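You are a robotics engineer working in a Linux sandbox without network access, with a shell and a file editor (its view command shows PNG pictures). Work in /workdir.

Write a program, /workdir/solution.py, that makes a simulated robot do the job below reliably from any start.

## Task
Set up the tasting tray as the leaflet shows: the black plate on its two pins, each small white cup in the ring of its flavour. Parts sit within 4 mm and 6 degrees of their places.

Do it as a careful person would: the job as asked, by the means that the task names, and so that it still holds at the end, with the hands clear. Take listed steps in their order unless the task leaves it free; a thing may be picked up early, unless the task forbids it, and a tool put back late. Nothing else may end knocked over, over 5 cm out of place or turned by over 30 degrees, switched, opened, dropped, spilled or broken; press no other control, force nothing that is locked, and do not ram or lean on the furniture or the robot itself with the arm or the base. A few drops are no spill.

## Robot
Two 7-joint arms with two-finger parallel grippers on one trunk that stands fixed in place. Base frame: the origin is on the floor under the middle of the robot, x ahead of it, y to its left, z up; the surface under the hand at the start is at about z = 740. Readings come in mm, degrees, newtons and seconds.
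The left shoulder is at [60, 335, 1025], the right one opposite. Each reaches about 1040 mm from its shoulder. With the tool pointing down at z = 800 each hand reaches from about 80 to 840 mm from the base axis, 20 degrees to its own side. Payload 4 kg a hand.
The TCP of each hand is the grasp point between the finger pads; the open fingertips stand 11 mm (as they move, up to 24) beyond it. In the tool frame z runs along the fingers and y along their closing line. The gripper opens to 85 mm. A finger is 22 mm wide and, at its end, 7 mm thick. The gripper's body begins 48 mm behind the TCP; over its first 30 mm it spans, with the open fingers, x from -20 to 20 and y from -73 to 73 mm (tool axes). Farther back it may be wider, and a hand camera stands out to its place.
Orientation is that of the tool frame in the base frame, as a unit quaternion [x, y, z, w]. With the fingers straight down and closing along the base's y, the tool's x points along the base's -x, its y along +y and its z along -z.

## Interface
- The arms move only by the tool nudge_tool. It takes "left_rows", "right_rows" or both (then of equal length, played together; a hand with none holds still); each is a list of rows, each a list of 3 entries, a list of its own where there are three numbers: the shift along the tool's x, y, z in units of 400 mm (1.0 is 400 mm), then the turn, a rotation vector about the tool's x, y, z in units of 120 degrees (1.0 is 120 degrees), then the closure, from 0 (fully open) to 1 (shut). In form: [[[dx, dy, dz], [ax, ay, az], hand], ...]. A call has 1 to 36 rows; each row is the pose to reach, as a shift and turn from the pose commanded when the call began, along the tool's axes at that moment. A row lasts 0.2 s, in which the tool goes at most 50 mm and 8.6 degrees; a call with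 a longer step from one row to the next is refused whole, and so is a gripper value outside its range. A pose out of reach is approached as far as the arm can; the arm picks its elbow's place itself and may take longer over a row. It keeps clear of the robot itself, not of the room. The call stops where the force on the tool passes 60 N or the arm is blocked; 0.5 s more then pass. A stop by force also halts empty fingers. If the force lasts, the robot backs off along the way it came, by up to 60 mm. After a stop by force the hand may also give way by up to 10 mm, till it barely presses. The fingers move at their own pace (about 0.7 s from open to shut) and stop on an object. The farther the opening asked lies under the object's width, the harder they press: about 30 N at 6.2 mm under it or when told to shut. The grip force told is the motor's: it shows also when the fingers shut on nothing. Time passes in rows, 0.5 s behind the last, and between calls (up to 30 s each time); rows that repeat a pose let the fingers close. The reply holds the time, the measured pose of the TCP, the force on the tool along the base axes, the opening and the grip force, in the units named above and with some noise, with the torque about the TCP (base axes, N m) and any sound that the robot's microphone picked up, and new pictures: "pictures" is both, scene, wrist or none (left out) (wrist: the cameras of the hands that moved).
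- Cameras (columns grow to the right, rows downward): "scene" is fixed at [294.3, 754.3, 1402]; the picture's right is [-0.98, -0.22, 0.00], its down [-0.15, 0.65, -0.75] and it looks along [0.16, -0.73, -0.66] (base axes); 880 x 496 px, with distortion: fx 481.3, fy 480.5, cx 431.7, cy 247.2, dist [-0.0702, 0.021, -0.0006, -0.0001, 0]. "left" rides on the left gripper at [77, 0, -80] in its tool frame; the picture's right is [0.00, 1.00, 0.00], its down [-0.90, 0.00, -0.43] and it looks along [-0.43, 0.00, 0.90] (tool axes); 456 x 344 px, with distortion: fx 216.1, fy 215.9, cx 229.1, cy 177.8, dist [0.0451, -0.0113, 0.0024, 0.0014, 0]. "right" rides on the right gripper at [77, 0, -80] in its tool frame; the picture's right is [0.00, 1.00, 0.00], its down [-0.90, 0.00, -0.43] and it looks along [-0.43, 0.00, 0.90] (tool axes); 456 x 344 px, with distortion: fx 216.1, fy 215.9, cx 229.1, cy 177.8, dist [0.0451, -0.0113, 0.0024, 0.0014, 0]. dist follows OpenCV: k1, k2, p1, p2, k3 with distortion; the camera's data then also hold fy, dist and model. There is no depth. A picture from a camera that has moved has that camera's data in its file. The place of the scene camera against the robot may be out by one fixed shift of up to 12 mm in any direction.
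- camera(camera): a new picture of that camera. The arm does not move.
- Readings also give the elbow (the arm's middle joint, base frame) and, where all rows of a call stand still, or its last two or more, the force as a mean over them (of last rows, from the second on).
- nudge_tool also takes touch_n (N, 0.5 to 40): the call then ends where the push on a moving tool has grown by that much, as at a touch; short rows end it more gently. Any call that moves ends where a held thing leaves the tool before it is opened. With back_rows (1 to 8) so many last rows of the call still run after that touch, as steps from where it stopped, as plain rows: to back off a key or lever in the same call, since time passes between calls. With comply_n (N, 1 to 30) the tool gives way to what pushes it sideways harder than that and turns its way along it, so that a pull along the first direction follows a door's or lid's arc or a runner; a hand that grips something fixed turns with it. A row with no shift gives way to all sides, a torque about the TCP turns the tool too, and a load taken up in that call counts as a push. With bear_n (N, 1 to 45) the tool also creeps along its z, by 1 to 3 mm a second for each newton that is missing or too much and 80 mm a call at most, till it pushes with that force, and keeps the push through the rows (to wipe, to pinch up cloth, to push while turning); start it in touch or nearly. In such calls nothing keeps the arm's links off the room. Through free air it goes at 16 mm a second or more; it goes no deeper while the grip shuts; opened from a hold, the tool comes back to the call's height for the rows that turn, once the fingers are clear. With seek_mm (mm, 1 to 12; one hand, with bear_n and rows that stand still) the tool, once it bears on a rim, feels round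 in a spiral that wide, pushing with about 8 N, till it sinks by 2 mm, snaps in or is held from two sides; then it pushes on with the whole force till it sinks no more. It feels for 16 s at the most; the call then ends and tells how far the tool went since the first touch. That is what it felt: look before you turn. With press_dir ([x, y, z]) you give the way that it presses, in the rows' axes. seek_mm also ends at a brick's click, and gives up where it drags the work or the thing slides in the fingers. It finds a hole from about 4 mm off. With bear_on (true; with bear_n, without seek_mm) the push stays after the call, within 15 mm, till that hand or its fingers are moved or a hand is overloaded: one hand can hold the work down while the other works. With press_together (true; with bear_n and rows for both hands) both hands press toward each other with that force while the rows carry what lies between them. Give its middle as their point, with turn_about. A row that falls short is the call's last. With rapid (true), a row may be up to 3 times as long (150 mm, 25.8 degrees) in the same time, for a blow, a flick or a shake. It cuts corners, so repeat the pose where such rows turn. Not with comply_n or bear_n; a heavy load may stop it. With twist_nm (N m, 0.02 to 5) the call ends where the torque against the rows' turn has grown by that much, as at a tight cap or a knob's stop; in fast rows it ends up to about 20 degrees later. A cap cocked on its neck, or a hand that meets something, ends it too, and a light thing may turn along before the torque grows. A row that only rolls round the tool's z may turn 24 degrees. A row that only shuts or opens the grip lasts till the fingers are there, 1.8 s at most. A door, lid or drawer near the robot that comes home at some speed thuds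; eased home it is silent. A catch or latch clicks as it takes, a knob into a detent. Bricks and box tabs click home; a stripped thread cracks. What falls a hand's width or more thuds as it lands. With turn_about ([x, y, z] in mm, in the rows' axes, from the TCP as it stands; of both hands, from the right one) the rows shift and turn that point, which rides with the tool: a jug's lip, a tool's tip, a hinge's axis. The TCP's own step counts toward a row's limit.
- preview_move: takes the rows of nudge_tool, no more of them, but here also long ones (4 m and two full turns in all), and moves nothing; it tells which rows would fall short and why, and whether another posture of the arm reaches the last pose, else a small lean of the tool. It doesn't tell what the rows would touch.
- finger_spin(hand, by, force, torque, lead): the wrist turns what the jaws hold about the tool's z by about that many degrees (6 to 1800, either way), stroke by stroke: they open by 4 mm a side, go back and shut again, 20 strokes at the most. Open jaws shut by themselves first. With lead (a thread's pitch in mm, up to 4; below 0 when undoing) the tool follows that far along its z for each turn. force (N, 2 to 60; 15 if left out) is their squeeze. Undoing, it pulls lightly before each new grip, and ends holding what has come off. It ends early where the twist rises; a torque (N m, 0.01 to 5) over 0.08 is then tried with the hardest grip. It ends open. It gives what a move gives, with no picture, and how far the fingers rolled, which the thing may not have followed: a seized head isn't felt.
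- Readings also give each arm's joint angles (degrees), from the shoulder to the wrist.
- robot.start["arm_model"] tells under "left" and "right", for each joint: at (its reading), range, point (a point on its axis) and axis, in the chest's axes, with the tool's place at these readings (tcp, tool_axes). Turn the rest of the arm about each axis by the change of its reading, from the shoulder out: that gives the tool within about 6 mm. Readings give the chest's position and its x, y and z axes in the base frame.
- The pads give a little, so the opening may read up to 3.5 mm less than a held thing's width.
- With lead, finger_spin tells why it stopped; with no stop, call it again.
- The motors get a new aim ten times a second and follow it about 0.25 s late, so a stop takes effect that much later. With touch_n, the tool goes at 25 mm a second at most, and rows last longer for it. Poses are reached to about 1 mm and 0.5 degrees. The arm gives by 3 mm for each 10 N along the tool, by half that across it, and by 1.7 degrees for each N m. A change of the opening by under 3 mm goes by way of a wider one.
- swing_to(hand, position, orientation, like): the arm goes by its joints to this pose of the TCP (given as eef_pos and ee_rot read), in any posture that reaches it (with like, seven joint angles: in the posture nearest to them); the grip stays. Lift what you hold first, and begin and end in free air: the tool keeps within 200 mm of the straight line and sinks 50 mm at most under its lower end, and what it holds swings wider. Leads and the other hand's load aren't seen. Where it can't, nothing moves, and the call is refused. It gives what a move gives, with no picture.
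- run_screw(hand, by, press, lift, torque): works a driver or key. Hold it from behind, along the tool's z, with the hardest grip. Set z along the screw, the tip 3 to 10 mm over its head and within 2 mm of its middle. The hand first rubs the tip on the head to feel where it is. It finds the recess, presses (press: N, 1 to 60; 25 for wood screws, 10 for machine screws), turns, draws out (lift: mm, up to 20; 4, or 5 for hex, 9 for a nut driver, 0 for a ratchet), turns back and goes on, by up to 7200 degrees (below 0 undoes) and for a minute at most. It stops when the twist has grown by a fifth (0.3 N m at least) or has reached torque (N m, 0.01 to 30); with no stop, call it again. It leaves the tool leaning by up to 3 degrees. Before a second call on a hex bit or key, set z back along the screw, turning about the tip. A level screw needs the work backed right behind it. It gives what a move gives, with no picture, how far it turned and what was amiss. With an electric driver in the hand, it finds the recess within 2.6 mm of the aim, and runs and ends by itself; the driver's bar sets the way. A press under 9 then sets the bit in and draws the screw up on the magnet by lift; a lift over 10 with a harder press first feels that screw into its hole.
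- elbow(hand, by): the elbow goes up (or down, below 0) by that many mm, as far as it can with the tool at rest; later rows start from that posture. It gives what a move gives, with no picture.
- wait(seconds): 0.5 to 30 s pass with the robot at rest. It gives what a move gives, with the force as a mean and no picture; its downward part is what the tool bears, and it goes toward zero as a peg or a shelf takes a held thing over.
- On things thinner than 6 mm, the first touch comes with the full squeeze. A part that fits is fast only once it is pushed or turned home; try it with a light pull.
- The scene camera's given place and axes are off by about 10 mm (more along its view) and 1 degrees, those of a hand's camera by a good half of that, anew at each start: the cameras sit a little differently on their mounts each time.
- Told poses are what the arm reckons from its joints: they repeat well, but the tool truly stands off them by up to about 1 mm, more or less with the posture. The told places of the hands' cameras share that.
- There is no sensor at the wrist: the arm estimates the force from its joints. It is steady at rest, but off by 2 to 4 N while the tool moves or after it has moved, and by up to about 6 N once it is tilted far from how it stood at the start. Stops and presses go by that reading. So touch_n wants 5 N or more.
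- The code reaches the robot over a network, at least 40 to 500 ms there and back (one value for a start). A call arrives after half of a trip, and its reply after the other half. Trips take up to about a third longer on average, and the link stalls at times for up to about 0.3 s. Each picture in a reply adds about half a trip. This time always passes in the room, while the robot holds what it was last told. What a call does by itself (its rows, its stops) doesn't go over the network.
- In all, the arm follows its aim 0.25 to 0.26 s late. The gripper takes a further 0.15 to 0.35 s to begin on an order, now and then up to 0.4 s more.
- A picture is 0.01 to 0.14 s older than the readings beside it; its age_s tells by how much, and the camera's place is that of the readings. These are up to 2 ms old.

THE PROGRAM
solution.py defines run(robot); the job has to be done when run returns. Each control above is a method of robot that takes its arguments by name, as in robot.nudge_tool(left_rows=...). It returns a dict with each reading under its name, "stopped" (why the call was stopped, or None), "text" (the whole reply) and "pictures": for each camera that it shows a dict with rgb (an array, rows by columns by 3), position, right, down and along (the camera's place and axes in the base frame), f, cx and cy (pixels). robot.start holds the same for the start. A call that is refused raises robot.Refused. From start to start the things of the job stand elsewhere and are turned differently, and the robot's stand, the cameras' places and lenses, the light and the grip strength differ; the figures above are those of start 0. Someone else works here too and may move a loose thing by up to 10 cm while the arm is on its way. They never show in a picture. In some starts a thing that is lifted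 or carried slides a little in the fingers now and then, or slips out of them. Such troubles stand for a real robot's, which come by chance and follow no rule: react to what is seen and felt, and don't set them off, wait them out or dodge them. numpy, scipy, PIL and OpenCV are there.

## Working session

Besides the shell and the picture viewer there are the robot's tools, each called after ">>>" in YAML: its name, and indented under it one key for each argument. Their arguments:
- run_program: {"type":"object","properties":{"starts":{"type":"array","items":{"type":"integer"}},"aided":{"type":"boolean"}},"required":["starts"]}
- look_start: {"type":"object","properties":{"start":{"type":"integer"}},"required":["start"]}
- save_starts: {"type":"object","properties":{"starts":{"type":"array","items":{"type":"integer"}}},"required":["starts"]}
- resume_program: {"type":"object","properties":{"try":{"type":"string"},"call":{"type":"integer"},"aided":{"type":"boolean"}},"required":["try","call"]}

Start 0 reads:
time: 0.0
left_eef_pos: [444.4, 115.9, 1061.3]
left_ee_rot: [0.0, 1.0, -0.001, 0.0]
left_wrist_force: [0.0, 0.0, 0.0]
left_ft_torque: [0.0, 0.0, 0.0]
left_opening: 85.3
left_grasp_force: 0.1
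left_joint angles: [1.1, 23.1, -42.1, 80.8, 15.3, 81.8, 137.0]
left_elbow: [221.1, 334.1, 1412.9]
right_eef_pos: [465.5, -280.7, 1084.8]
right_ee_rot: [-0.001, 1.0, 0.0, 0.0]
right_wrist_force: [0.0, 0.0, 0.0]
right_ft_torque: [0.0, 0.0, 0.0]
right_opening: 85.3
right_grasp_force: 0.0
right_joint angles: [-39.4, 30.6, -77.5, 82.5, 29.8, 90.2, 144.0]
right_elbow: [215.0, -469.8, 1390.0]
chest position: [0.2, 0.1, 1024.8]
chest axes: [[1.0, 0.0004, 0.0], [-0.0004, 1.0, 0.0], [0.0, 0.0, 1.0]]
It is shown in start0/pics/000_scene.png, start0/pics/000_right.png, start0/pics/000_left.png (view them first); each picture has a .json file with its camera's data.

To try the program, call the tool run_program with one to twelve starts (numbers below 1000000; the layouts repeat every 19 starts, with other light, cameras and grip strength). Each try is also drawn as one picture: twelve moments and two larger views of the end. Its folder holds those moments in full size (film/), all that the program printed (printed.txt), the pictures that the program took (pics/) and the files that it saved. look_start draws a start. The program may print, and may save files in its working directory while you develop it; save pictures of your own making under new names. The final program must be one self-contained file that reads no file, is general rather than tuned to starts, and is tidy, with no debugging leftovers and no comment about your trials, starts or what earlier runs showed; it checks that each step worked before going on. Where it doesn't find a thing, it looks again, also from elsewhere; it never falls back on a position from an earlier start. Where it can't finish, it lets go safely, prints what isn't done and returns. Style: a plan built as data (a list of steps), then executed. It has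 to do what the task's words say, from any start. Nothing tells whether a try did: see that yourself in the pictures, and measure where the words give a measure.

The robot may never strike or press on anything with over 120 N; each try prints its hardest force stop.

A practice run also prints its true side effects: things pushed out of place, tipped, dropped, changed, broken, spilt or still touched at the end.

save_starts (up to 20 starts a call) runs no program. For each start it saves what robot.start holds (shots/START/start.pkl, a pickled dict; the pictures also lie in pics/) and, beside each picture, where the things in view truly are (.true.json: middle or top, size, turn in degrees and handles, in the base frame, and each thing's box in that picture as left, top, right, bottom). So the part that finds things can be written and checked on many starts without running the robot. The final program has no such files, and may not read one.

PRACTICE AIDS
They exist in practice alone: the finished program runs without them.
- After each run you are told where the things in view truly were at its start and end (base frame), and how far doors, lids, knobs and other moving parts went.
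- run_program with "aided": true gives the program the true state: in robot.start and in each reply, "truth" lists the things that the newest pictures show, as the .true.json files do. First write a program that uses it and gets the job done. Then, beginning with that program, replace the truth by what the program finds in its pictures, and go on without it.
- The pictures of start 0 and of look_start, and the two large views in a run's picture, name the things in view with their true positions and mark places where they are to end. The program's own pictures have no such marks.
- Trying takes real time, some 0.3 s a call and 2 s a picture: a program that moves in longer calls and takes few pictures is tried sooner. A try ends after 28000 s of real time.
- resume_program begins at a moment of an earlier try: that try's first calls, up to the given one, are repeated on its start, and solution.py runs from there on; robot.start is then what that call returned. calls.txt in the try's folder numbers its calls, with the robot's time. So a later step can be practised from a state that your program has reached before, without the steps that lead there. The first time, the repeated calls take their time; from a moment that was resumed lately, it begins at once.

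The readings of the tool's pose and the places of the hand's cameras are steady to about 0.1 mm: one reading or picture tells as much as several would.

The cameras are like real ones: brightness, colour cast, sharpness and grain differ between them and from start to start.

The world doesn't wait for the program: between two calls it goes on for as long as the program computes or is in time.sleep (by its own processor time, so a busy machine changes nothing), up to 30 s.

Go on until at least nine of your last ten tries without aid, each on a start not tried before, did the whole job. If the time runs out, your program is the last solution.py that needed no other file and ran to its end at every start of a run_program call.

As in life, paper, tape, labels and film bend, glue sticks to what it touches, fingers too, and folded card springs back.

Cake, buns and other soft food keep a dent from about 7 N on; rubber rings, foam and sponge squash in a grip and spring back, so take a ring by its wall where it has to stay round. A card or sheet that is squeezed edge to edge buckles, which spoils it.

```bash
cd /workdir; ls -laR . | head -50; cat start0/pics/*.json
```

```text
.:
total 16
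drwxr-xr-x  4 agent agent 4096 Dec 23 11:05 .
drwxr-xr-x 22 root  root  4096 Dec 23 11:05 ..
drwxr-xr-x  2 agent agent 4096 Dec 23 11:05 pics
drwxr-xr-x  3 agent agent 4096 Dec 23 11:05 start0

./pics:
total 8
drwxr-xr-x 2 agent agent 4096 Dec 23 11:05 .
drwxr-xr-x 4 agent agent 4096 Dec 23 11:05 ..

./start0:
total 12
drwxr-xr-x 3 agent agent 4096 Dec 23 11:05 .
drwxr-xr-x 4 agent agent 4096 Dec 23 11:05 ..
drwxr-xr-x 2 agent agent 4096 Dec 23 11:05 pics

./start0/pics:
total 1048
drwxr-xr-x 2 agent agent   4096 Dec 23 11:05 .
drwxr-xr-x 3 agent agent   4096 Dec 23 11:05 ..
-rw-r--r-- 1 agent agent    273 Jan  1  1970 000_left.json
-rw-r--r-- 1 agent agent 224001 Jan  1  1970 000_left.png
-rw-r--r-- 1 agent agent    273 Jan  1  1970 000_right.json
-rw-r--r-- 1 agent agent 249468 Jan  1  1970 000_right.png
-rw-r--r-- 1 agent agent    276 Jan  1  1970 000_scene.json
-rw-r--r-- 1 agent agent 575952 Jan  1  1970 000_scene.png
{"position": [368.3, 115.4, 1141.3], "right": [-0.0006, 1.0, -0.0041], "down": [0.9029, 0.0022, 0.4299], "along": [0.4299, -0.0034, -0.9029], "f": 216.1, "cx": 229.1, "cy": 177.8, "fy": 215.9, "dist": [0.0451, -0.0113, 0.0024, 0.0014, 0], "model": "radial", "age_s": 0.017}{"position": [389.2, -280.1, 1164.7], "right": [-0.0011, 1.0, -0.0022], "down": [0.9024, 0.002, 0.4308], "along": [0.4308, -0.0016, -0.9024], "f": 216.1, "cx": 229.1, "cy": 177.8, "fy": 215.9, "dist": [0.0451, -0.0113, 0.0024, 0.0014, 0], "model": "radial", "age_s": 0.025}{"position": [294.3, 754.3, 1402.0], "right": [-0.9756, -0.2194, 0.0], "down": [-0.1453, 0.6461, -0.7493], "along": [0.1644, -0.7311, -0.6622], "f": 481.3, "cx": 431.7, "cy": 247.2, "fy": 480.5, "dist": [-0.0702, 0.021, -0.0006, -0.0001, 0], "model": "radial", "age_s": 0.118}
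```

View /workdir/start0/pics/000_scene.png

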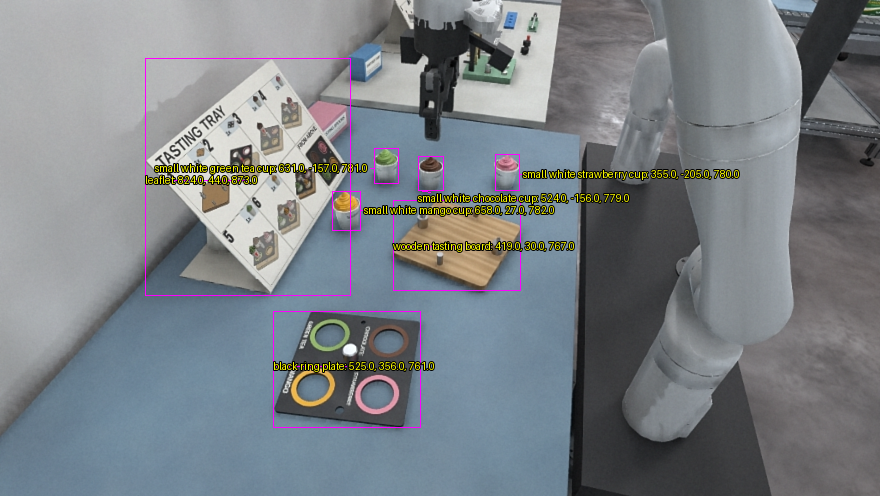

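View /workdir/start0/pics/000_right.png

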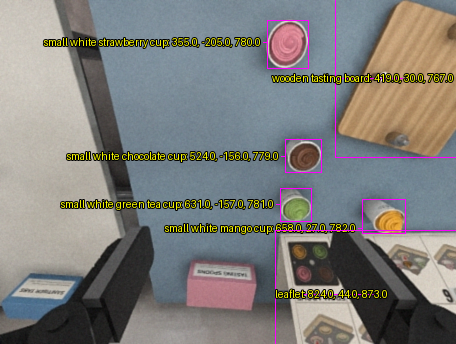

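View /workdir/start0/pics/000_left.png

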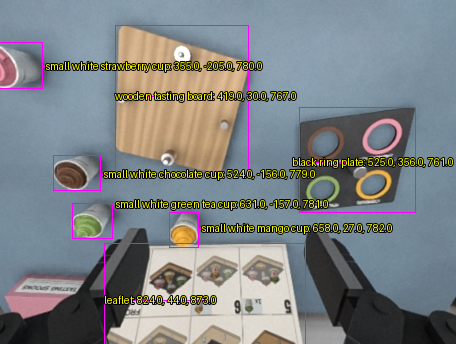

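>>> save_starts:
  starts: [0,1,2,3,4,5,6,7,8,9,10,11,12,13,14,15,16,17,18]

```text
shots/0: start.pkl, pics/000_scene.true.json, pics/000_right.true.json, pics/000_left.true.json
shots/1: start.pkl, pics/000_scene.true.json, pics/000_right.true.json, pics/000_left.true.json
shots/2: start.pkl, pics/000_scene.true.json, pics/000_right.true.json, pics/000_left.true.json
shots/3: start.pkl, pics/000_scene.true.json, pics/000_right.true.json, pics/000_left.true.json
shots/4: start.pkl, pics/000_scene.true.json, pics/000_right.true.json, pics/000_left.true.json
shots/5: start.pkl, pics/000_scene.true.json, pics/000_right.true.json, pics/000_left.true.json
shots/6: start.pkl, pics/000_scene.true.json, pics/000_right.true.json, pics/000_left.true.json
shots/7: start.pkl, pics/000_scene.true.json, pics/000_right.true.json, pics/000_left.true.json
shots/8: start.pkl, pics/000_scene.true.json, pics/000_right.true.json, pics/000_left.true.json
shots/9: start.pkl, pics/000_scene.true.json, pics/000_right.true.json, pics/000_left.true.json
shots/10: start.pkl, pics/000_scene.true.json, pics/000_right.true.json, pics/000_left.true.json
shots/11: start.pkl, pics/000_scene.true.json, pics/000_right.true.json, pics/000_left.true.json
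shots/12: start.pkl, pics/000_scene.true.json, pics/000_right.true.json, pics/000_left.true.json
shots/13: start.pkl, pics/000_scene.true.json, pics/000_right.true.json, pics/000_left.true.json
shots/14: start.pkl, pics/000_scene.true.json, pics/000_right.true.json, pics/000_left.true.json
shots/15: start.pkl, pics/000_scene.true.json, pics/000_right.true.json, pics/000_left.true.json
shots/16: start.pkl, pics/000_scene.true.json, pics/000_right.true.json, pics/000_left.true.json
shots/17: start.pkl, pics/000_scene.true.json, pics/000_right.true.json, pics/000_left.true.json
shots/18: start.pkl, pics/000_scene.true.json, pics/000_right.true.json, pics/000_left.true.json
```

```bash
cd /workdir; ls -R shots | head -30; cat shots/0/pics/*.true.json; nproc; free -g; python3 -c "import cv2, scipy, numpy, sys; print(cv2.__version__, scipy.__version__, numpy.__version__, sys.version)"
```

```text
shots:
0
1
10
11
12
13
14
15
16
17
18
2
3
4
5
6
7
8
9

shots/0:
pics
start.pkl

shots/0/pics:
000_left.json
000_left.png
000_left.true.json
000_right.json
{"time_s": 0.0, "things": [{"name": "wooden tasting board", "centre": [419.0, 30.0, 767.0], "size": [200.0, 200.0, 54.0], "yaw": -14.0, "tilt": 0, "foot_top_z": [740.0, 794.0], "box": [115, 25, 248, 173]}, {"name": "black ring plate", "centre": [525.0, 356.0, 761.0], "size": [194.0, 194.0, 42.0], "yaw": 97.0, "tilt": 0, "foot_top_z": [740.0, 782.0], "box": [299, 107, 415, 212]}, {"name": "small white chocolate cup", "centre": [524.0, -156.0, 779.0], "size": [57.0, 57.0, 79.0], "yaw": -102.0, "tilt": 0, "foot_top_z": [740.0, 819.0], "box": [53, 155, 100, 190]}, {"name": "small white strawberry cup", "centre": [355.0, -205.0, 780.0], "size": [57.0, 57.0, 81.0], "yaw": 114.0, "tilt": 0, "foot_top_z": [740.0, 821.0], "box": [-9, 42, 42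, 88]}, {"name": "small white green tea cup", "centre": [631.0, -157.0, 781.0], "size": [57.0, 57.0, 82.0], "yaw": 115.0, "tilt": 0, "foot_top_z": [740.0, 822.0], "box": [72, 203, 112, 238]}, {"name": "small white mango cup", "centre": [658.0, 27.0, 782.0], "size": [57.0, 57.0, 84.0], "yaw": 74.0, "tilt": 0, "foot_top_z": [740.0, 824.0], "box": [169, 212, 198, 247]}, {"name": "leaflet", "centre": [824.0, 44.0, 873.0], "size": [420.0, 193.0, 265.0], "yaw": -89.0, "tilt": 0, "foot_top_z": [740.0, 1005.0], "box": [104, 243, 305, 360]}]}{"time_s": 0.0, "things": [{"name": "wooden tasting board", "centre": [419.0, 30.0, 767.0], "size": [200.0, 200.0, 54.0], "yaw": -14.0, "tilt": 0, "foot_top_z": [740.0, 794.0], "box": [335, -1, 470, 157]}, {"name": "black ring plate", "centre": [525.0, 356.0, 761.0], "size": [194.0, 194.0, 42.0], "yaw": 97.0, "tilt": 0, "foot_top_z": [740.0, 782.0]}, {"name": "small white chocolate cup", "centre": [524.0, -156.0, 779.0], "size": [57.0, 57.0, 79.0], "yaw": -102.0, "tilt": 0, "foot_top_z": [740.0, 819.0], "box": [285, 139, 321, 172]}, {"name": "small white strawberry cup", "centre": [355.0, -205.0, 780.0], "size": [57.0, 57.0, 81.0], "yaw": 114.0, "tilt": 0, "foot_top_z": [740.0, 821.0], "box": [267, 20, 308, 68]}, {"name": "small white green tea cup", "centre": [631.0, -157.0, 781.0], "size": [57.0, 57.0, 82.0], "yaw": 115.0, "tilt": 0, "foot_top_z": [740.0, 822.0], "box": [280, 188, 311, 221]}, {"name": "small white mango cup", "centre": [658.0, 27.0, 782.0], "size": [57.0, 57.0, 84.0], "yaw": 74.0, "tilt": 0, "foot_top_z": [740.0, 824.0], "box": [362, 199, 405, 233]}, {"name": "leaflet", "centre": [824.0, 44.0, 873.0], "size": [420.0, 193.0, 265.0], "yaw": -89.0, "tilt": 0, "foot_top_z": [740.0, 1005.0], "box": [275, 230, 472, 363]}]}{"time_s":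 0.0, "things": [{"name": "wooden tasting board", "centre": [419.0, 30.0, 767.0], "size": [200.0, 200.0, 54.0], "yaw": -14.0, "tilt": 0, "foot_top_z": [740.0, 794.0], "box": [393, 200, 520, 290]}, {"name": "black ring plate", "centre": [525.0, 356.0, 761.0], "size": [194.0, 194.0, 42.0], "yaw": 97.0, "tilt": 0, "foot_top_z": [740.0, 782.0], "box": [273, 311, 420, 427]}, {"name": "small white chocolate cup", "centre": [524.0, -156.0, 779.0], "size": [57.0, 57.0, 79.0], "yaw": -102.0, "tilt": 0, "foot_top_z": [740.0, 819.0], "box": [418, 156, 443, 190]}, {"name": "small white strawberry cup", "centre": [355.0, -205.0, 780.0], "size": [57.0, 57.0, 81.0], "yaw": 114.0, "tilt": 0, "foot_top_z": [740.0, 821.0], "box": [495, 154, 519, 190]}, {"name": "small white green tea cup", "centre": [631.0, -157.0, 781.0], "size": [57.0, 57.0, 82.0], "yaw": 115.0, "tilt": 0, "foot_top_z": [740.0, 822.0], "box": [374, 148, 398, 183]}, {"name": "small white mango cup", "centre": [658.0, 27.0, 782.0], "size": [57.0, 57.0, 84.0], "yaw": 74.0, "tilt": 0, "foot_top_z": [740.0, 824.0], "box": [332, 191, 360, 230]}, {"name": "leaflet", "centre": [824.0, 44.0, 873.0], "size": [420.0, 193.0, 265.0], "yaw": -89.0, "tilt": 0, "foot_top_z": [740.0, 1005.0], "box": [145, 58, 350, 295]}]}2
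               total        used        free      shared  buff/cache   available
Mem:               3           0           3           0           0           3
Swap:              0           0           0
4.12.0 1.16.1 2.3.5 3.13.15 (main, Aug  5 2026, 12:25:43) [GCC 15.3.0]
```

```bash
cd /workdir; cat > tbl.py <<'E'
import json,pickle,numpy as np
from PIL import Image
for s in range(19):
    st=pickle.load(open(f'shots/{s}/start.pkl','rb'))
    t=json.load(open(f'shots/{s}/pics/000_scene.true.json'))
    print(s, st['left_eef_pos'],st['right_eef_pos'],st['pictures']['scene']['position'],st['pictures']['scene']['rgb'].shape,st['pictures']['left']['rgb'].shape,st['pictures']['left']['f'], st['chest position'])
    for k in t['things']: print('   ',k['name'],k['centre'],k['size'],k['yaw'],k['foot_top_z'], {a:b for a,b in k.items() if a not in('name','centre','size','yaw','foot_top_z','box','tilt')})
print({k:v for k,v in st.items() if k!='pictures'})
print({k:v for k,v in st['pictures']['left'].items() if k!='rgb'})
for n,rng in enumerate([range(0,6),range(6,12),range(12,18)]):
    W=Image.new('RGB',(1760,496*3))
    for i,s in enumerate(rng):
        W.paste(Image.open(f'shots/{s}/pics/000_scene.png'),(880*(i%2),496*(i//2)))
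    W.save(f'pics/scenes{n}.png')
E
python3 tbl.py
```

```text
0 [444.4, 115.9, 1061.3] [465.5, -280.7, 1084.8] [ 294.3  754.3 1402. ] (496, 880, 3) (344, 456, 3) 216.1 [0.2, 0.1, 1024.8]
    wooden tasting board [419.0, 30.0, 767.0] [200.0, 200.0, 54.0] -14.0 [740.0, 794.0] {}
    black ring plate [525.0, 356.0, 761.0] [194.0, 194.0, 42.0] 97.0 [740.0, 782.0] {}
    small white chocolate cup [524.0, -156.0, 779.0] [57.0, 57.0, 79.0] -102.0 [740.0, 819.0] {}
    small white strawberry cup [355.0, -205.0, 780.0] [57.0, 57.0, 81.0] 114.0 [740.0, 821.0] {}
    small white green tea cup [631.0, -157.0, 781.0] [57.0, 57.0, 82.0] 115.0 [740.0, 822.0] {}
    small white mango cup [658.0, 27.0, 782.0] [57.0, 57.0, 84.0] 74.0 [740.0, 824.0] {}
    leaflet [824.0, 44.0, 873.0] [420.0, 193.0, 265.0] -89.0 [740.0, 1005.0] {}
1 [490.2, 233.0, 1047.2] [319.0, -562.3, 1073.1] [ 136.  -827.1 1982.2] (496, 880, 3) (344, 456, 3) 216.1 [-0.2, 0.1, 1024.9]
    wooden tasting board [684.0, 129.0, 767.0] [200.0, 200.0, 54.0] -115.0 [740.0, 794.0] {}
    black ring plate [610.0, 473.0, 761.0] [194.0, 194.0, 42.0] -8.0 [740.0, 782.0] {}
    small white chocolate cup [481.0, 116.0, 779.0] [57.0, 57.0, 79.0] -93.0 [740.0, 819.0] {}
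    small white strawberry cup [724.0, -246.0, 780.0] [57.0, 57.0, 81.0] -29.0 [740.0, 821.0] {}
    small white green tea cup [623.0, -296.0, 781.0] [57.0, 57.0, 82.0] -169.0 [740.0, 822.0] {}
    small white mango cup [788.0, -119.0, 782.0] [57.0, 57.0, 84.0] -151.0 [740.0, 824.0] {}
2 [454.0, 299.5, 1051.3] [507.6, -193.9, 1033.7] [ 218.1  850.2 1464.2] (496, 880, 3) (344, 456, 3) 216.1 [0.1, -0.0, 1024.8]
    wooden tasting board [546.0, 241.0, 767.0] [200.0, 200.0, 54.0] -11.0 [740.0, 794.0] {}
    black ring plate [651.0, 521.0, 761.0] [194.0, 194.0, 42.0] -2.0 [740.0, 782.0] {}
    small white chocolate cup [752.0, -187.0, 779.0] [57.0, 57.0, 79.0] 154.0 [740.0, 819.0] {}
    small white strawberry cup [592.0, 10.0, 780.0] [57.0, 57.0, 81.0] -3.0 [740.0, 821.0] {}
    small white green tea cup [769.0, 39.0, 781.0] [57.0, 57.0, 82.0] -104.0 [740.0, 822.0] {}
    small white mango cup [768.0, 236.0, 782.0] [57.0, 57.0, 84.0] 134.0 [740.0, 824.0] {}
3 [454.4, 69.7, 1031.8] [508.4, -390.7, 1059.1] [ 306.9  637.6 1509.7] (496, 880, 3) (344, 456, 3) 216.1 [0.0, 0.1, 1024.9]
    wooden tasting board [430.0, 11.0, 767.0] [200.0, 200.0, 54.0] 84.0 [740.0, 794.0] {}
    black ring plate [536.0, 292.0, 761.0] [194.0, 194.0, 42.0] 56.0 [740.0, 782.0] {}
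    small white chocolate cup [752.0, -217.0, 779.0] [57.0, 57.0, 79.0] 172.0 [740.0, 819.0] {}
    small white strawberry cup [318.0, -156.0, 780.0] [57.0, 57.0, 81.0] -149.0 [740.0, 821.0] {}
    small white green tea cup [510.0, -301.0, 781.0] [57.0, 57.0, 82.0] -109.0 [740.0, 822.0] {}
    small white mango cup [658.0, -55.0, 782.0] [57.0, 57.0, 84.0] 135.0 [740.0, 824.0] {}
    leaflet [823.0, 128.0, 873.0] [420.0, 193.0, 265.0] -89.0 [740.0, 1005.0] {}
4 [452.0, 89.1, 1055.3] [473.4, -267.1, 1062.7] [ 361.4 -696.1 1479.5] (496, 880, 3) (344, 456, 3) 216.1 [0.0, -0.1, 1025.0]
    wooden tasting board [680.0, 81.0, 767.0] [200.0, 200.0, 54.0] -128.0 [740.0, 794.0] {}
    black ring plate [818.0, 386.0, 761.0] [194.0, 194.0, 42.0] 57.0 [740.0, 782.0] {}
    small white chocolate cup [604.0, -379.0, 779.0] [57.0, 57.0, 79.0] -134.0 [740.0, 819.0] {}
    small white strawberry cup [781.0, -363.0, 780.0] [57.0, 57.0, 81.0] -161.0 [740.0, 821.0] {}
    small white green tea cup [754.0, -217.0, 781.0] [57.0, 57.0, 82.0] 40.0 [740.0, 822.0] {}
    small white mango cup [536.0, -170.0, 782.0] [57.0, 57.0, 84.0] -154.0 [740.0, 824.0] {}
5 [509.3, 189.4, 1035.6] [434.7, -152.1, 1077.3] [ 225.8 1063.3 1808.4] (496, 880, 3) (344, 456, 3) 216.1 [0.0, 0.2, 1024.9]
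    wooden tasting board [496.0, 172.0, 767.0] [200.0, 200.0, 54.0] -86.0 [740.0, 794.0] {}
    black ring plate [576.0, 538.0, 761.0] [194.0, 194.0, 42.0] 168.0 [740.0, 782.0] {}
    small white chocolate cup [500.0, -296.0, 779.0] [57.0, 57.0, 79.0] -131.0 [740.0, 819.0] {}
    small white strawberry cup [325.0, -133.0, 780.0] [57.0, 57.0, 81.0] -152.0 [740.0, 821.0] {}
    small white green tea cup [509.0, -77.0, 781.0] [57.0, 57.0, 82.0] 93.0 [740.0, 822.0] {}
    small white mango cup [610.0, -24.0, 782.0] [57.0, 57.0, 84.0] -172.0 [740.0, 824.0] {}
    leaflet [810.0, 109.0, 873.0] [420.0, 193.0, 265.0] -106.0 [740.0, 1005.0] {}
6 [479.0, 256.5, 1064.2] [512.6, -180.9, 981.5] [ 218.8    5.  1875.1] (496, 880, 3) (344, 456, 3) 216.1 [-0.0, 0.0, 1024.8]
    wooden tasting board [583.0, 168.0, 767.0] [200.0, 200.0, 54.0] -92.0 [740.0, 794.0] {}
    black ring plate [519.0, 531.0, 761.0] [194.0, 194.0, 42.0] -128.0 [740.0, 782.0] {}
    small white chocolate cup [493.0, -14.0, 779.0] [57.0, 57.0, 79.0] 146.0 [740.0, 819.0] {}
    small white strawberry cup [700.0, -220.0, 780.0] [57.0, 57.0, 81.0] -112.0 [740.0, 821.0] {}
    small white green tea cup [355.0, -94.0, 781.0] [57.0, 57.0, 82.0] -53.0 [740.0, 822.0] {}
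    small white mango cup [534.0, -134.0, 782.0] [57.0, 57.0, 84.0] -97.0 [740.0, 824.0] {}
    spoon carton [870.0, -260.0, 770.0] [160.0, 90.0, 60.0] -96.0 [740.0, 800.0] {}
    leaflet [836.0, 122.0, 873.0] [420.0, 193.0, 265.0] -83.0 [740.0, 1005.0] {}
7 [490.6, 234.1, 1068.2] [447.3, -109.6, 1081.7] [ 157.2 1505.5 1736.8] (496, 880, 3) (344, 456, 3) 216.1 [0.1, 0.0, 1024.8]
    wooden tasting board [464.0, 126.0, 767.0] [200.0, 200.0, 54.0] 85.0 [740.0, 794.0] {}
    black ring plate [562.0, 427.0, 761.0] [194.0, 194.0, 42.0] -79.0 [740.0, 782.0] {}
    small white chocolate cup [642.0, -214.0, 779.0] [57.0, 57.0, 79.0] -124.0 [740.0, 819.0] {}
    small white strawberry cup [584.0, -67.0, 780.0] [57.0, 57.0, 81.0] 83.0 [740.0, 821.0] {}
    small white green tea cup [702.0, 134.0, 781.0] [57.0, 57.0, 82.0] 138.0 [740.0, 822.0] {}
    small white mango cup [716.0, -92.0, 782.0] [57.0, 57.0, 84.0] -70.0 [740.0, 824.0] {}
8 [507.8, 314.4, 1027.3] [447.8, -104.8, 1080.8] [  97.9 -103.8 1574.3] (496, 880, 3) (344, 456, 3) 216.1 [-0.1, 0.1, 1024.8]
    wooden tasting board [581.0, 225.0, 767.0] [200.0, 200.0, 54.0] 108.0 [740.0, 794.0] {}
    black ring plate [568.0, 506.0, 761.0] [194.0, 194.0, 42.0] 129.0 [740.0, 782.0] {}
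    small white chocolate cup [448.0, 40.0, 779.0] [57.0, 57.0, 79.0] 135.0 [740.0, 819.0] {}
    small white strawberry cup [395.0, 261.0, 780.0] [57.0, 57.0, 81.0] -124.0 [740.0, 821.0] {}
    small white green tea cup [595.0, -16.0, 781.0] [57.0, 57.0, 82.0] 107.0 [740.0, 822.0] {}
    small white mango cup [425.0, -80.0, 782.0] [57.0, 57.0, 84.0] 69.0 [740.0, 824.0] {}
    leaflet [854.0, 235.0, 873.0] [420.0, 193.0, 265.0] -93.0 [740.0, 1005.0] {}
9 [520.9, 375.4, 1060.5] [451.0, -89.9, 1085.4] [-401.1 1391.  1786.2] (496, 880, 3) (344, 456, 3) 216.1 [0.0, -0.2, 1024.9]
    wooden tasting board [461.0, 255.0, 767.0] [200.0, 200.0, 54.0] 4.0 [740.0, 794.0] {}
    black ring plate [533.0, 529.0, 761.0] [194.0, 194.0, 42.0] -46.0 [740.0, 782.0] {}
    small white chocolate cup [781.0, -76.0, 779.0] [57.0, 57.0, 79.0] 175.0 [740.0, 819.0] {}
    small white strawberry cup [425.0, 1.0, 780.0] [57.0, 57.0, 81.0] -69.0 [740.0, 821.0] {}
    small white green tea cup [736.0, 179.0, 781.0] [57.0, 57.0, 82.0] -168.0 [740.0, 822.0] {}
    small white mango cup [566.0, 71.0, 782.0] [57.0, 57.0, 84.0] 50.0 [740.0, 824.0] {}
10 [529.0, 124.7, 984.5] [457.3, -294.3, 1033.1] [-112.5 -807.2 2252.3] (496, 880, 3) (344, 456, 3) 216.1 [-0.1, -0.1, 1024.7]
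    wooden tasting board [610.0, 114.0, 767.0] [200.0, 200.0, 54.0] -100.0 [740.0, 794.0] {}
    black ring plate [483.0, 392.0, 761.0] [194.0, 194.0, 42.0] -138.0 [740.0, 782.0] {}
    small white chocolate cup [514.0, -99.0, 779.0] [57.0, 57.0, 79.0] 71.0 [740.0, 819.0] {}
    small white strawberry cup [439.0, -202.0, 780.0] [57.0, 57.0, 81.0] -135.0 [740.0, 821.0] {}
    small white green tea cup [692.0, -381.0, 781.0] [57.0, 57.0, 82.0] -33.0 [740.0, 822.0] {}
    small white mango cup [650.0, -239.0, 782.0] [57.0, 57.0, 84.0] -105.0 [740.0, 824.0] {}
    leaflet [907.0, 54.0, 873.0] [420.0, 193.0, 265.0] -92.0 [740.0, 1005.0] {}
11 [494.2, 226.9, 1000.6] [472.6, -268.8, 1049.4] [  17.7 -430.8 1541.9] (496, 880, 3) (344, 456, 3) 216.1 [-0.1, 0.1, 1024.6]
    wooden tasting board [667.0, 64.0, 767.0] [200.0, 200.0, 54.0] -89.0 [740.0, 794.0] {}
    black ring plate [511.0, 357.0, 761.0] [194.0, 194.0, 42.0] -71.0 [740.0, 782.0] {}
    small white chocolate cup [470.0, -29.0, 779.0] [57.0, 57.0, 79.0] -49.0 [740.0, 819.0] {}
    small white strawberry cup [563.0, -145.0, 780.0] [57.0, 57.0, 81.0] -96.0 [740.0, 821.0] {}
    small white green tea cup [402.0, -249.0, 781.0] [57.0, 57.0, 82.0] 20.0 [740.0, 822.0] {}
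    small white mango cup [747.0, -263.0, 782.0] [57.0, 57.0, 84.0] -24.0 [740.0, 824.0] {}
12 [548.5, 466.8, 1004.5] [449.3, -98.4, 1063.3] [  78.7 -163.8 1497. ] (496, 880, 3) (344, 456, 3) 216.1 [-0.0, -0.1, 1024.6]
    wooden tasting board [570.0, 222.0, 767.0] [200.0, 200.0, 54.0] 85.0 [740.0, 794.0] {}
    black ring plate [594.0, 614.0, 761.0] [194.0, 194.0, 42.0] 3.0 [740.0, 782.0] {}
    small white chocolate cup [525.0, -22.0, 779.0] [57.0, 57.0, 79.0] 86.0 [740.0, 819.0] {}
    small white strawberry cup [376.0, 64.0, 780.0] [57.0, 57.0, 81.0] -1.0 [740.0, 821.0] {}
    small white green tea cup [552.0, 61.0, 781.0] [57.0, 57.0, 82.0] 159.0 [740.0, 822.0] {}
    small white mango cup [365.0, 318.0, 782.0] [57.0, 57.0, 84.0] -50.0 [740.0, 824.0] {}
    leaflet [855.0, 190.0, 873.0] [420.0, 193.0, 265.0] -89.0 [740.0, 1005.0] {}
13 [514.0, 175.2, 1008.0] [420.6, -185.8, 1082.7] [  97.7  -82.7 2053.5] (496, 880, 3) (344, 456, 3) 216.1 [0.0, -0.0, 1024.8]
    wooden tasting board [414.0, 58.0, 767.0] [200.0, 200.0, 54.0] 175.0 [740.0, 794.0] {}
    black ring plate [445.0, 334.0, 761.0] [194.0, 194.0, 42.0] -177.0 [740.0, 782.0] {}
    small white chocolate cup [407.0, -128.0, 779.0] [57.0, 57.0, 79.0] 52.0 [740.0, 819.0] {}
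    small white strawberry cup [583.0, -118.0, 780.0] [57.0, 57.0, 81.0] -154.0 [740.0, 821.0] {}
    small white green tea cup [678.0, -44.0, 781.0] [57.0, 57.0, 82.0] 36.0 [740.0, 822.0] {}
    small white mango cup [404.0, -264.0, 782.0] [57.0, 57.0, 84.0] -138.0 [740.0, 824.0] {}
    leaflet [864.0, 116.0, 873.0] [420.0, 193.0, 265.0] -90.0 [740.0, 1005.0] {}
14 [531.8, 332.2, 1004.8] [446.4, -111.0, 1063.5] [  61.3  821.7 1598.7] (496, 880, 3) (344, 456, 3) 216.1 [0.0, -0.0, 1024.7]
    wooden tasting board [553.0, 270.0, 767.0] [200.0, 200.0, 54.0] 143.0 [740.0, 794.0] {}
    black ring plate [447.0, 572.0, 761.0] [194.0, 194.0, 42.0] 12.0 [740.0, 782.0] {}
    small white chocolate cup [410.0, -89.0, 779.0] [57.0, 57.0, 79.0] -112.0 [740.0, 819.0] {}
    small white strawberry cup [602.0, 48.0, 780.0] [57.0, 57.0, 81.0] 3.0 [740.0, 821.0] {}
    small white green tea cup [736.0, -151.0, 781.0] [57.0, 57.0, 82.0] 150.0 [740.0, 822.0] {}
    small white mango cup [717.0, -27.0, 782.0] [57.0, 57.0, 84.0] -11.0 [740.0, 824.0] {}
    leaflet [855.0, 322.0, 873.0] [420.0, 193.0, 265.0] -89.0 [740.0, 1005.0] {}
15 [462.9, 284.1, 1020.1] [504.7, -202.3, 1000.6] [ 171.8 -267.3 1544.8] (496, 880, 3) (344, 456, 3) 216.1 [0.1, -0.0, 1024.6]
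    wooden tasting board [453.0, 70.0, 767.0] [200.0, 200.0, 54.0] -175.0 [740.0, 794.0] {}
    black ring plate [553.0, 385.0, 761.0] [194.0, 194.0, 42.0] -85.0 [740.0, 782.0] {}
    small white chocolate cup [646.0, -100.0, 779.0] [57.0, 57.0, 79.0] -163.0 [740.0, 819.0] {}
    small white strawberry cup [515.0, -137.0, 780.0] [57.0, 57.0, 81.0] 77.0 [740.0, 821.0] {}
    small white green tea cup [640.0, 96.0, 781.0] [57.0, 57.0, 82.0] 162.0 [740.0, 822.0] {}
    small white mango cup [680.0, 185.0, 782.0] [57.0, 57.0, 84.0] -86.0 [740.0, 824.0] {}
    spoon carton [870.0, -310.0, 770.0] [160.0, 90.0, 60.0] -96.0 [740.0, 800.0] {}
16 [408.8, 210.1, 1085.9] [509.6, -190.5, 991.6] [ 101.2  834.6 1412.5] (496, 880, 3) (344, 456, 3) 216.1 [0.1, 0.1, 1024.9]
    wooden tasting board [578.0, 211.0, 767.0] [200.0, 200.0, 54.0] 128.0 [740.0, 794.0] {}
    black ring plate [715.0, 531.0, 761.0] [194.0, 194.0, 42.0] -16.0 [740.0, 782.0] {}
    small white chocolate cup [606.0, 19.0, 779.0] [57.0, 57.0, 79.0] 19.0 [740.0, 819.0] {}
    small white strawberry cup [574.0, -121.0, 780.0] [57.0, 57.0, 81.0] -178.0 [740.0, 821.0] {}
    small white green tea cup [747.0, -230.0, 781.0] [57.0, 57.0, 82.0] 170.0 [740.0, 822.0] {}
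    small white mango cup [372.0, 0.0, 782.0] [57.0, 57.0, 84.0] -64.0 [740.0, 824.0] {}
17 [463.6, 284.4, 1058.0] [505.2, -199.9, 1028.9] [  87.1 -302.5 1590.4] (496, 880, 3) (344, 456, 3) 216.1 [-0.1, 0.0, 1024.7]
    wooden tasting board [550.0, 160.0, 767.0] [200.0, 200.0, 54.0] -90.0 [740.0, 794.0] {}
    black ring plate [464.0, 455.0, 761.0] [194.0, 194.0, 42.0] -70.0 [740.0, 782.0] {}
    small white chocolate cup [603.0, -3.0, 779.0] [57.0, 57.0, 79.0] 69.0 [740.0, 819.0] {}
    small white strawberry cup [641.0, -238.0, 780.0] [57.0, 57.0, 81.0] 142.0 [740.0, 821.0] {}
    small white green tea cup [570.0, -110.0, 781.0] [57.0, 57.0, 82.0] -132.0 [740.0, 822.0] {}
    small white mango cup [366.0, 99.0, 782.0] [57.0, 57.0, 84.0] -51.0 [740.0, 824.0] {}
18 [495.1, 223.7, 982.4] [496.1, -222.5, 991.2] [  89.9 1086.5 1572.7] (496, 880, 3) (344, 456, 3) 216.1 [-0.1, -0.1, 1024.8]
    wooden tasting board [590.0, 144.0, 767.0] [200.0, 200.0, 54.0] -10.0 [740.0, 794.0] {}
    black ring plate [719.0, 443.0, 761.0] [194.0, 194.0, 42.0] 32.0 [740.0, 782.0] {}
    small white chocolate cup [491.0, -33.0, 779.0] [57.0, 57.0, 79.0] -64.0 [740.0, 819.0] {}
    small white strawberry cup [607.0, -209.0, 780.0] [57.0, 57.0, 81.0] -170.0 [740.0, 821.0] {}
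    small white green tea cup [728.0, -154.0, 781.0] [57.0, 57.0, 82.0] -17.0 [740.0, 822.0] {}
    small white mango cup [643.0, -66.0, 782.0] [57.0, 57.0, 84.0] -79.0 [740.0, 824.0] {}
{'stopped': None, 'text': 'time: 0.0\nleft_eef_pos: [495.1, 223.7, 982.4]\nleft_ee_rot: [-0.001, 1.0, 0.0, 0.0]\nleft_wrist_force: [0.0, 0.0, 0.0]\nleft_ft_torque: [0.0, 0.0, 0.0]\nleft_opening: 85.3\nleft_grasp_force: 0.0\nleft_joint angles: [-13.9, 28.0, -41.9, 89.8, 19.5, 69.7, 148.5]\nleft_elbow: [246.0, 383.0, 1397.9]\nright_eef_pos: [496.1, -222.5, 991.2]\nright_ee_rot: [0.0, 1.0, 0.0, 0.001]\nright_wrist_force: [0.0, 0.0, 0.0]\nright_ft_torque: [0.0, 0.0, 0.0]\nright_opening: 85.3\nright_grasp_force: 0.1\nright_joint angles: [-19.0, 30.5, -51.6, 88.4, 24.6, 73.0, 143.9]\nright_elbow: [256.2, -405.1, 1390.0]\nchest position: [-0.1, -0.1, 1024.8]\nchest axes: [[1.0, 0.0004, 0.0], [-0.0004, 1.0, 0.0], [0.0, 0.0, 1.0]]', 'time': 0.0, 'left_eef_pos': [495.1, 223.7, 982.4], 'left_ee_rot': [-0.001, 1.0, 0.0, 0.0], 'left_wrist_force': [0.0, 0.0, 0.0], 'left_ft_torque': [0.0, 0.0, 0.0], 'left_opening': 85.3, 'left_grasp_force': 0.0, 'left_joint angles': [-13.9, 28.0, -41.9, 89.8, 19.5, 69.7, 148.5], 'left_elbow': [246.0, 383.0, 1397.9], 'right_eef_pos': [496.1, -222.5, 991.2], 'right_ee_rot': [0.0, 1.0, 0.0, 0.001], 'right_wrist_force': [0.0, 0.0, 0.0], 'right_ft_torque': [0.0, 0.0, 0.0], 'right_opening': 85.3, 'right_grasp_force': 0.1, 'right_joint angles': [-19.0, 30.5, -51.6, 88.4, 24.6, 73.0, 143.9], 'right_elbow': [256.2, -405.1, 1390.0], 'chest position': [-0.1, -0.1, 1024.8], 'chest axes': [[1.0, 0.0004, 0.0], [-0.0004, 1.0, 0.0], [0.0, 0.0, 1.0]], 'arm_model': {'left': {'at': [-13.93, 27.96, -41.92, 89.79, 19.48, 69.73, 148.49], 'range': [[-175.0, 175.0], [-126.0, 126.0], [-175.0,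 175.0], [2.0, 145.0], [-175.0, 175.0], [-117.0, 117.0], [-175.0, 175.0]], 'point': [[60.0, 330.0, -128.4], [58.7, 335.2, 0.0], [152.9, 365.2, 185.8], [246.2, 383.4, 373.6], [410.5, 275.8, 303.6], [495.2, 223.8, 267.0], [495.1, 223.5, 99.5]], 'axis': [[0.0, 0.0, -1.0], [-0.2408, 0.9706, 0.0], [0.4551, 0.1129, 0.8833], [0.3936, 0.8643, -0.3133], [0.8004, -0.4898, -0.3457], [0.5218, 0.8531, -0.0005], [0.0004, -0.0008, -1.0]], 'slides': [False, False, False, False, False, False, False], 'tcp': [495.2, 223.4, -42.5], 'tool_axes': [[-1.0, -0.001, -0.0004], [-0.001, 1.0, -0.0008], [0.0004, -0.0008, -1.0]]}, 'right': {'at': [-18.96, 30.52, -51.64, 88.43, 24.6, 72.99, 143.94], 'range': [[-175.0, 175.0], [-126.0, 126.0], [-175.0, 175.0], [2.0, 145.0], [-175.0, 175.0], [-117.0, 117.0], [-175.0, 175.0]], 'point': [[60.0, -330.0, -128.4], [58.3, -335.1, 0.0], [157.2, -375.8, 181.2], [255.5, -405.4, 365.0], [413.8, -282.9, 306.8], [495.6, -223.1, 275.9], [495.7, -222.8, 108.5]], 'axis': [[0.0, 0.0, 1.0], [0.3249, 0.9457, 0.0], [-0.4803, 0.165, -0.8615], [-0.4372, 0.8064, 0.3982], [-0.7732, -0.5632, 0.2915], [-0.5887, 0.8083, 0.0001], [-0.0009, -0.0007, 1.0]], 'slides': [False, False, False, False, False, False, False], 'tcp': [495.8, -222.7, -33.6], 'tool_axes': [[-1.0, -0.0001, -0.0009], [-0.0001, 1.0, 0.0007], [0.0009, 0.0007, -1.0]]}}}
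{'position': array([ 418.6,  224.1, 1062.3]), 'right': array([-0.   ,  1.   , -0.001]), 'down': array([9.025e-01, 4.000e-04, 4.307e-01]), 'along': array([ 4.307e-01, -8.000e-04, -9.025e-01]), 'f': 216.1, 'cx': 229.1, 'cy': 177.8, 'fy': 215.9, 'dist': array([ 0.0451, -0.0113,  0.0024,  0.0014,  0.    ]), 'model': 'radial', 'age_s': 0.104}
```

View /workdir/pics/scenes0.png

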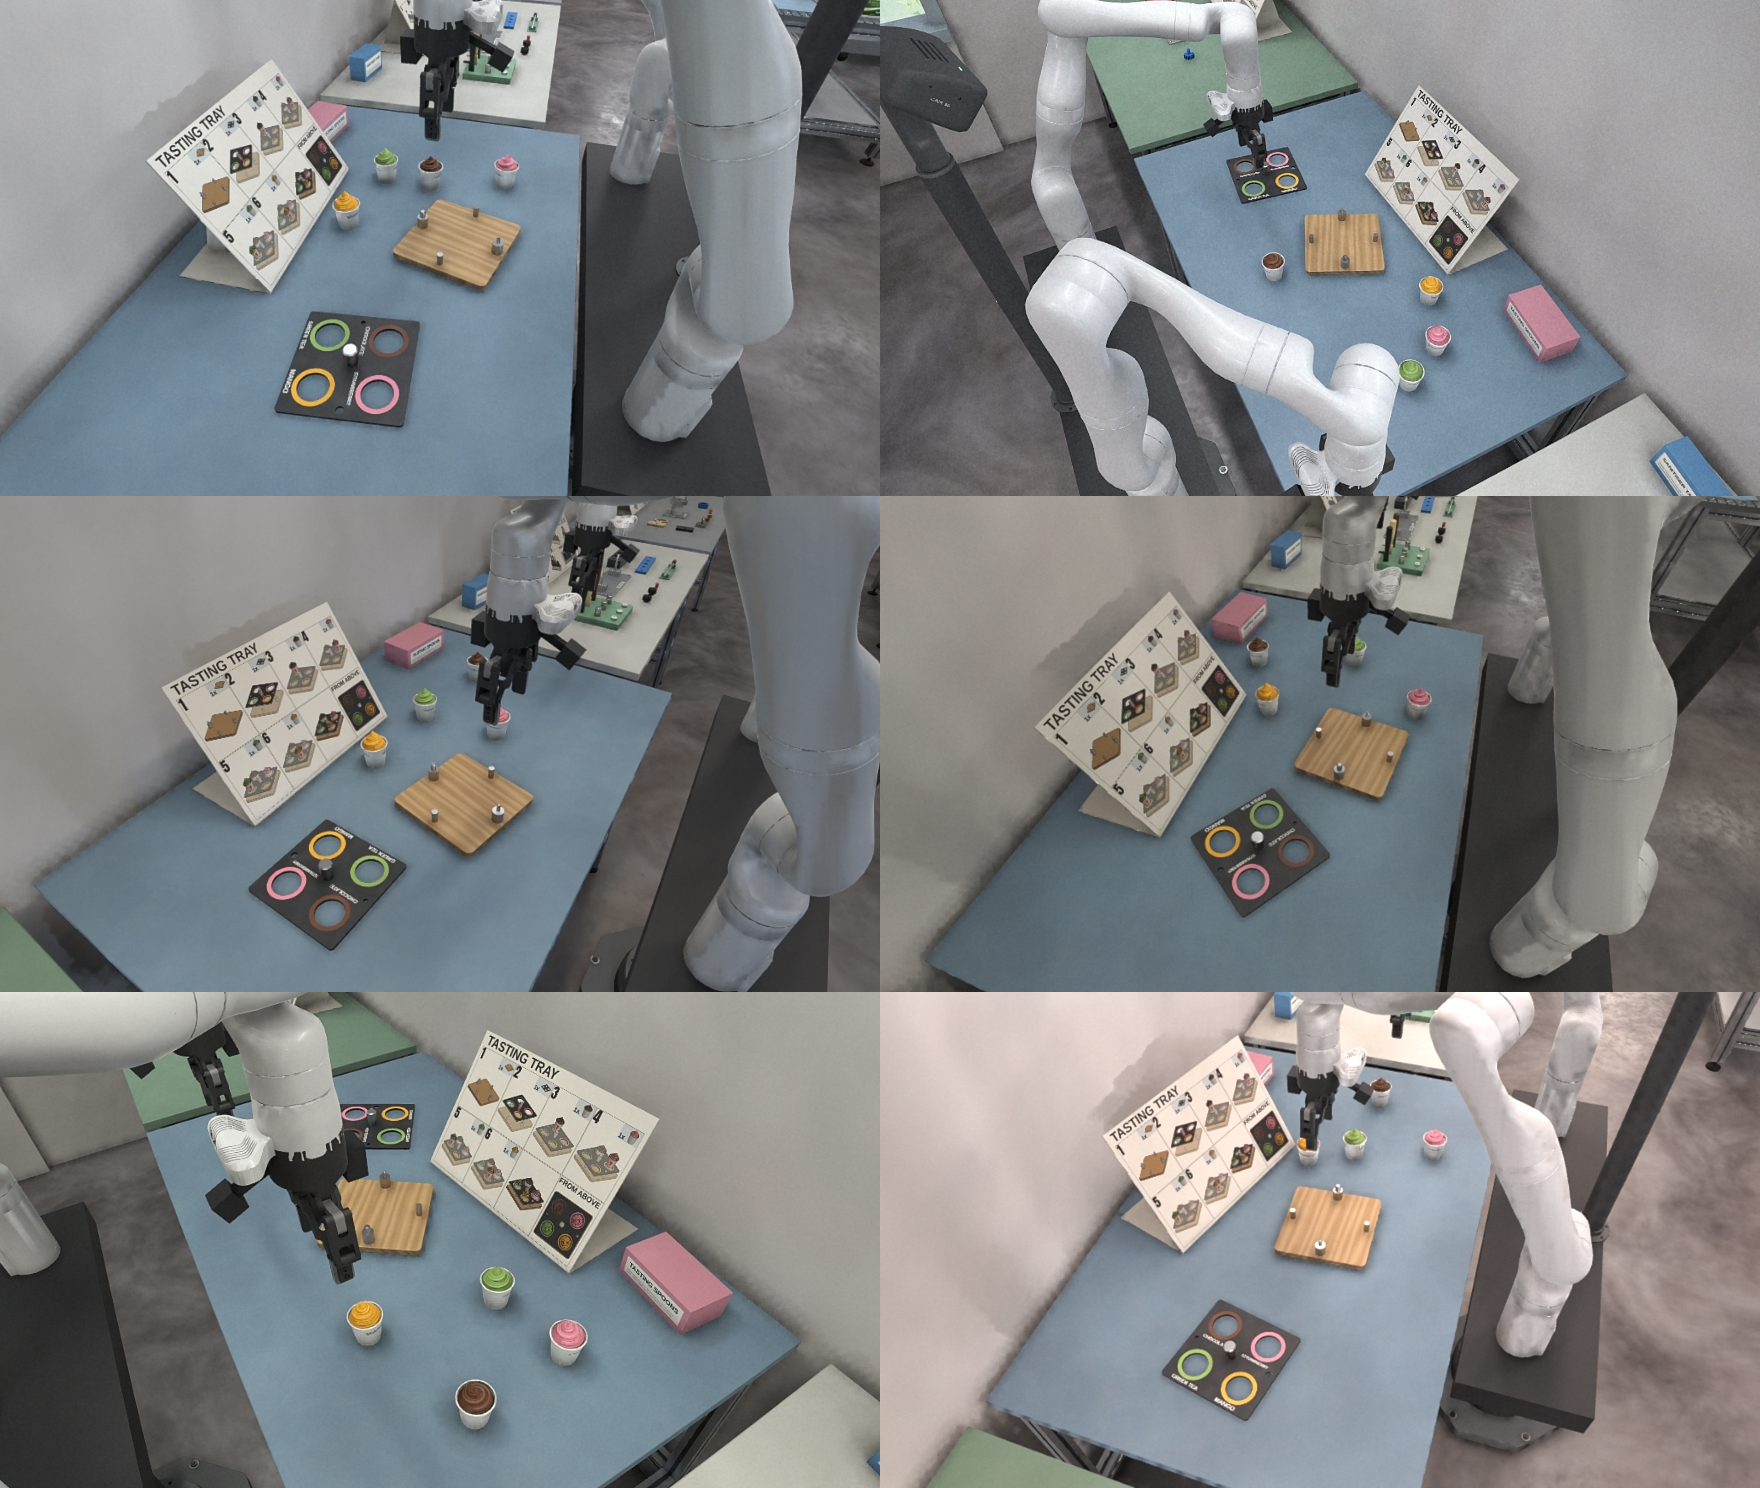

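```bash
cd /workdir; cat > lib0.py <<'E'
import numpy as np, pickle
from scipy.spatial.transform import Rotation as Rot
DOWN=np.diag([-1.,1,-1])
def Rz(a): return Rot.from_euler('z',a,degrees=True).as_matrix()
def Ry(a): return Rot.from_euler('y',a,degrees=True).as_matrix()
def ori(yaw,pitch=0): return Rz(yaw)@Ry(-pitch)@DOWN
CAM=np.array([77.,0,-80])
class Bot:
    def __init__(s,robot):
        s.r=robot; s.last=robot.start; s.g={'left':0,'right':0}; s.n=0
    def pose(s,h): return np.array(s.last[h+'_eef_pos']),Rot.from_quat(s.last[h+'_ee_rot']).as_matrix()
    def move(s,h,p,R,g=None,pics=None,step=35,**kw):
        p0,R0=s.pose(h)
        if g is not None: s.g[h]=g
        d=R0.T@(np.array(p)-p0); a=Rot.from_matrix(R0.T@R).as_rotvec(degrees=True)
        n=int(max(1,np.ceil(np.linalg.norm(d)/step),np.ceil(np.linalg.norm(a)/7.5)))
        rows=[[list(d*k/n/400),list(a*k/n/120),s.g[h]] for k in range(1,n+1)]
        rows+=[rows[-1]]
        if pics: kw['pictures']=pics
        s.last=s.r.nudge_tool(**{h+'_rows':rows},**kw)
        print(h,np.round(p,1),'->',s.last[h+'_eef_pos'],s.last['stopped'],s.last[h+'_joint angles'],s.last[h+'_wrist_force'],s.last[h+'_opening'],s.last[h+'_grasp_force'],s.last['time'])
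        if pics:
            pickle.dump(s.last,open(f'shot{s.n:02d}.pkl','wb')); s.n+=1
        return s.last
    def look(s,h,target,dist,yaw,pitch):
        R=ori(yaw,pitch); al=R@np.array([-.4307,0,.9025])
        c=np.array(target)-dist*al
        return s.move(h,c-R@CAM,R,pics='wrist')
E
cat lib0.py > solution.py; cat >> solution.py <<'E'
def run(robot):
    b=Bot(robot)
    print(robot.start['truth'])
    b.look('left',[795,44,872],300,0,37)
    for y in (150,44,-60):
        b.look('left',[815,y,915],170,0,37)
    for y in (-60,44,150):
        b.look('left',[765,y,825],170,0,25)
    b.move('left',[500,150,1000],ori(0))
    b.look('left',[419,30,760],230,0,-25)
    b.look('left',[419,30,760],190,0,0)
    b.look('left',[419,30,760],200,-60,15)
    b.look('left',[525,356,750],230,0,-25)
    b.look('left',[525,356,750],190,0,0)
    b.look('left',[525,356,750],200,0,25)
    b.move('left',[500,350,1000],ori(0))
    b.look('right',[524,-156,790],200,0,-25)
    b.look('right',[524,-156,790],180,0,0)
    b.look('right',[524,-156,800],190,60,30)
    print(b.last['text'])
E
```

```text
(no output)
```

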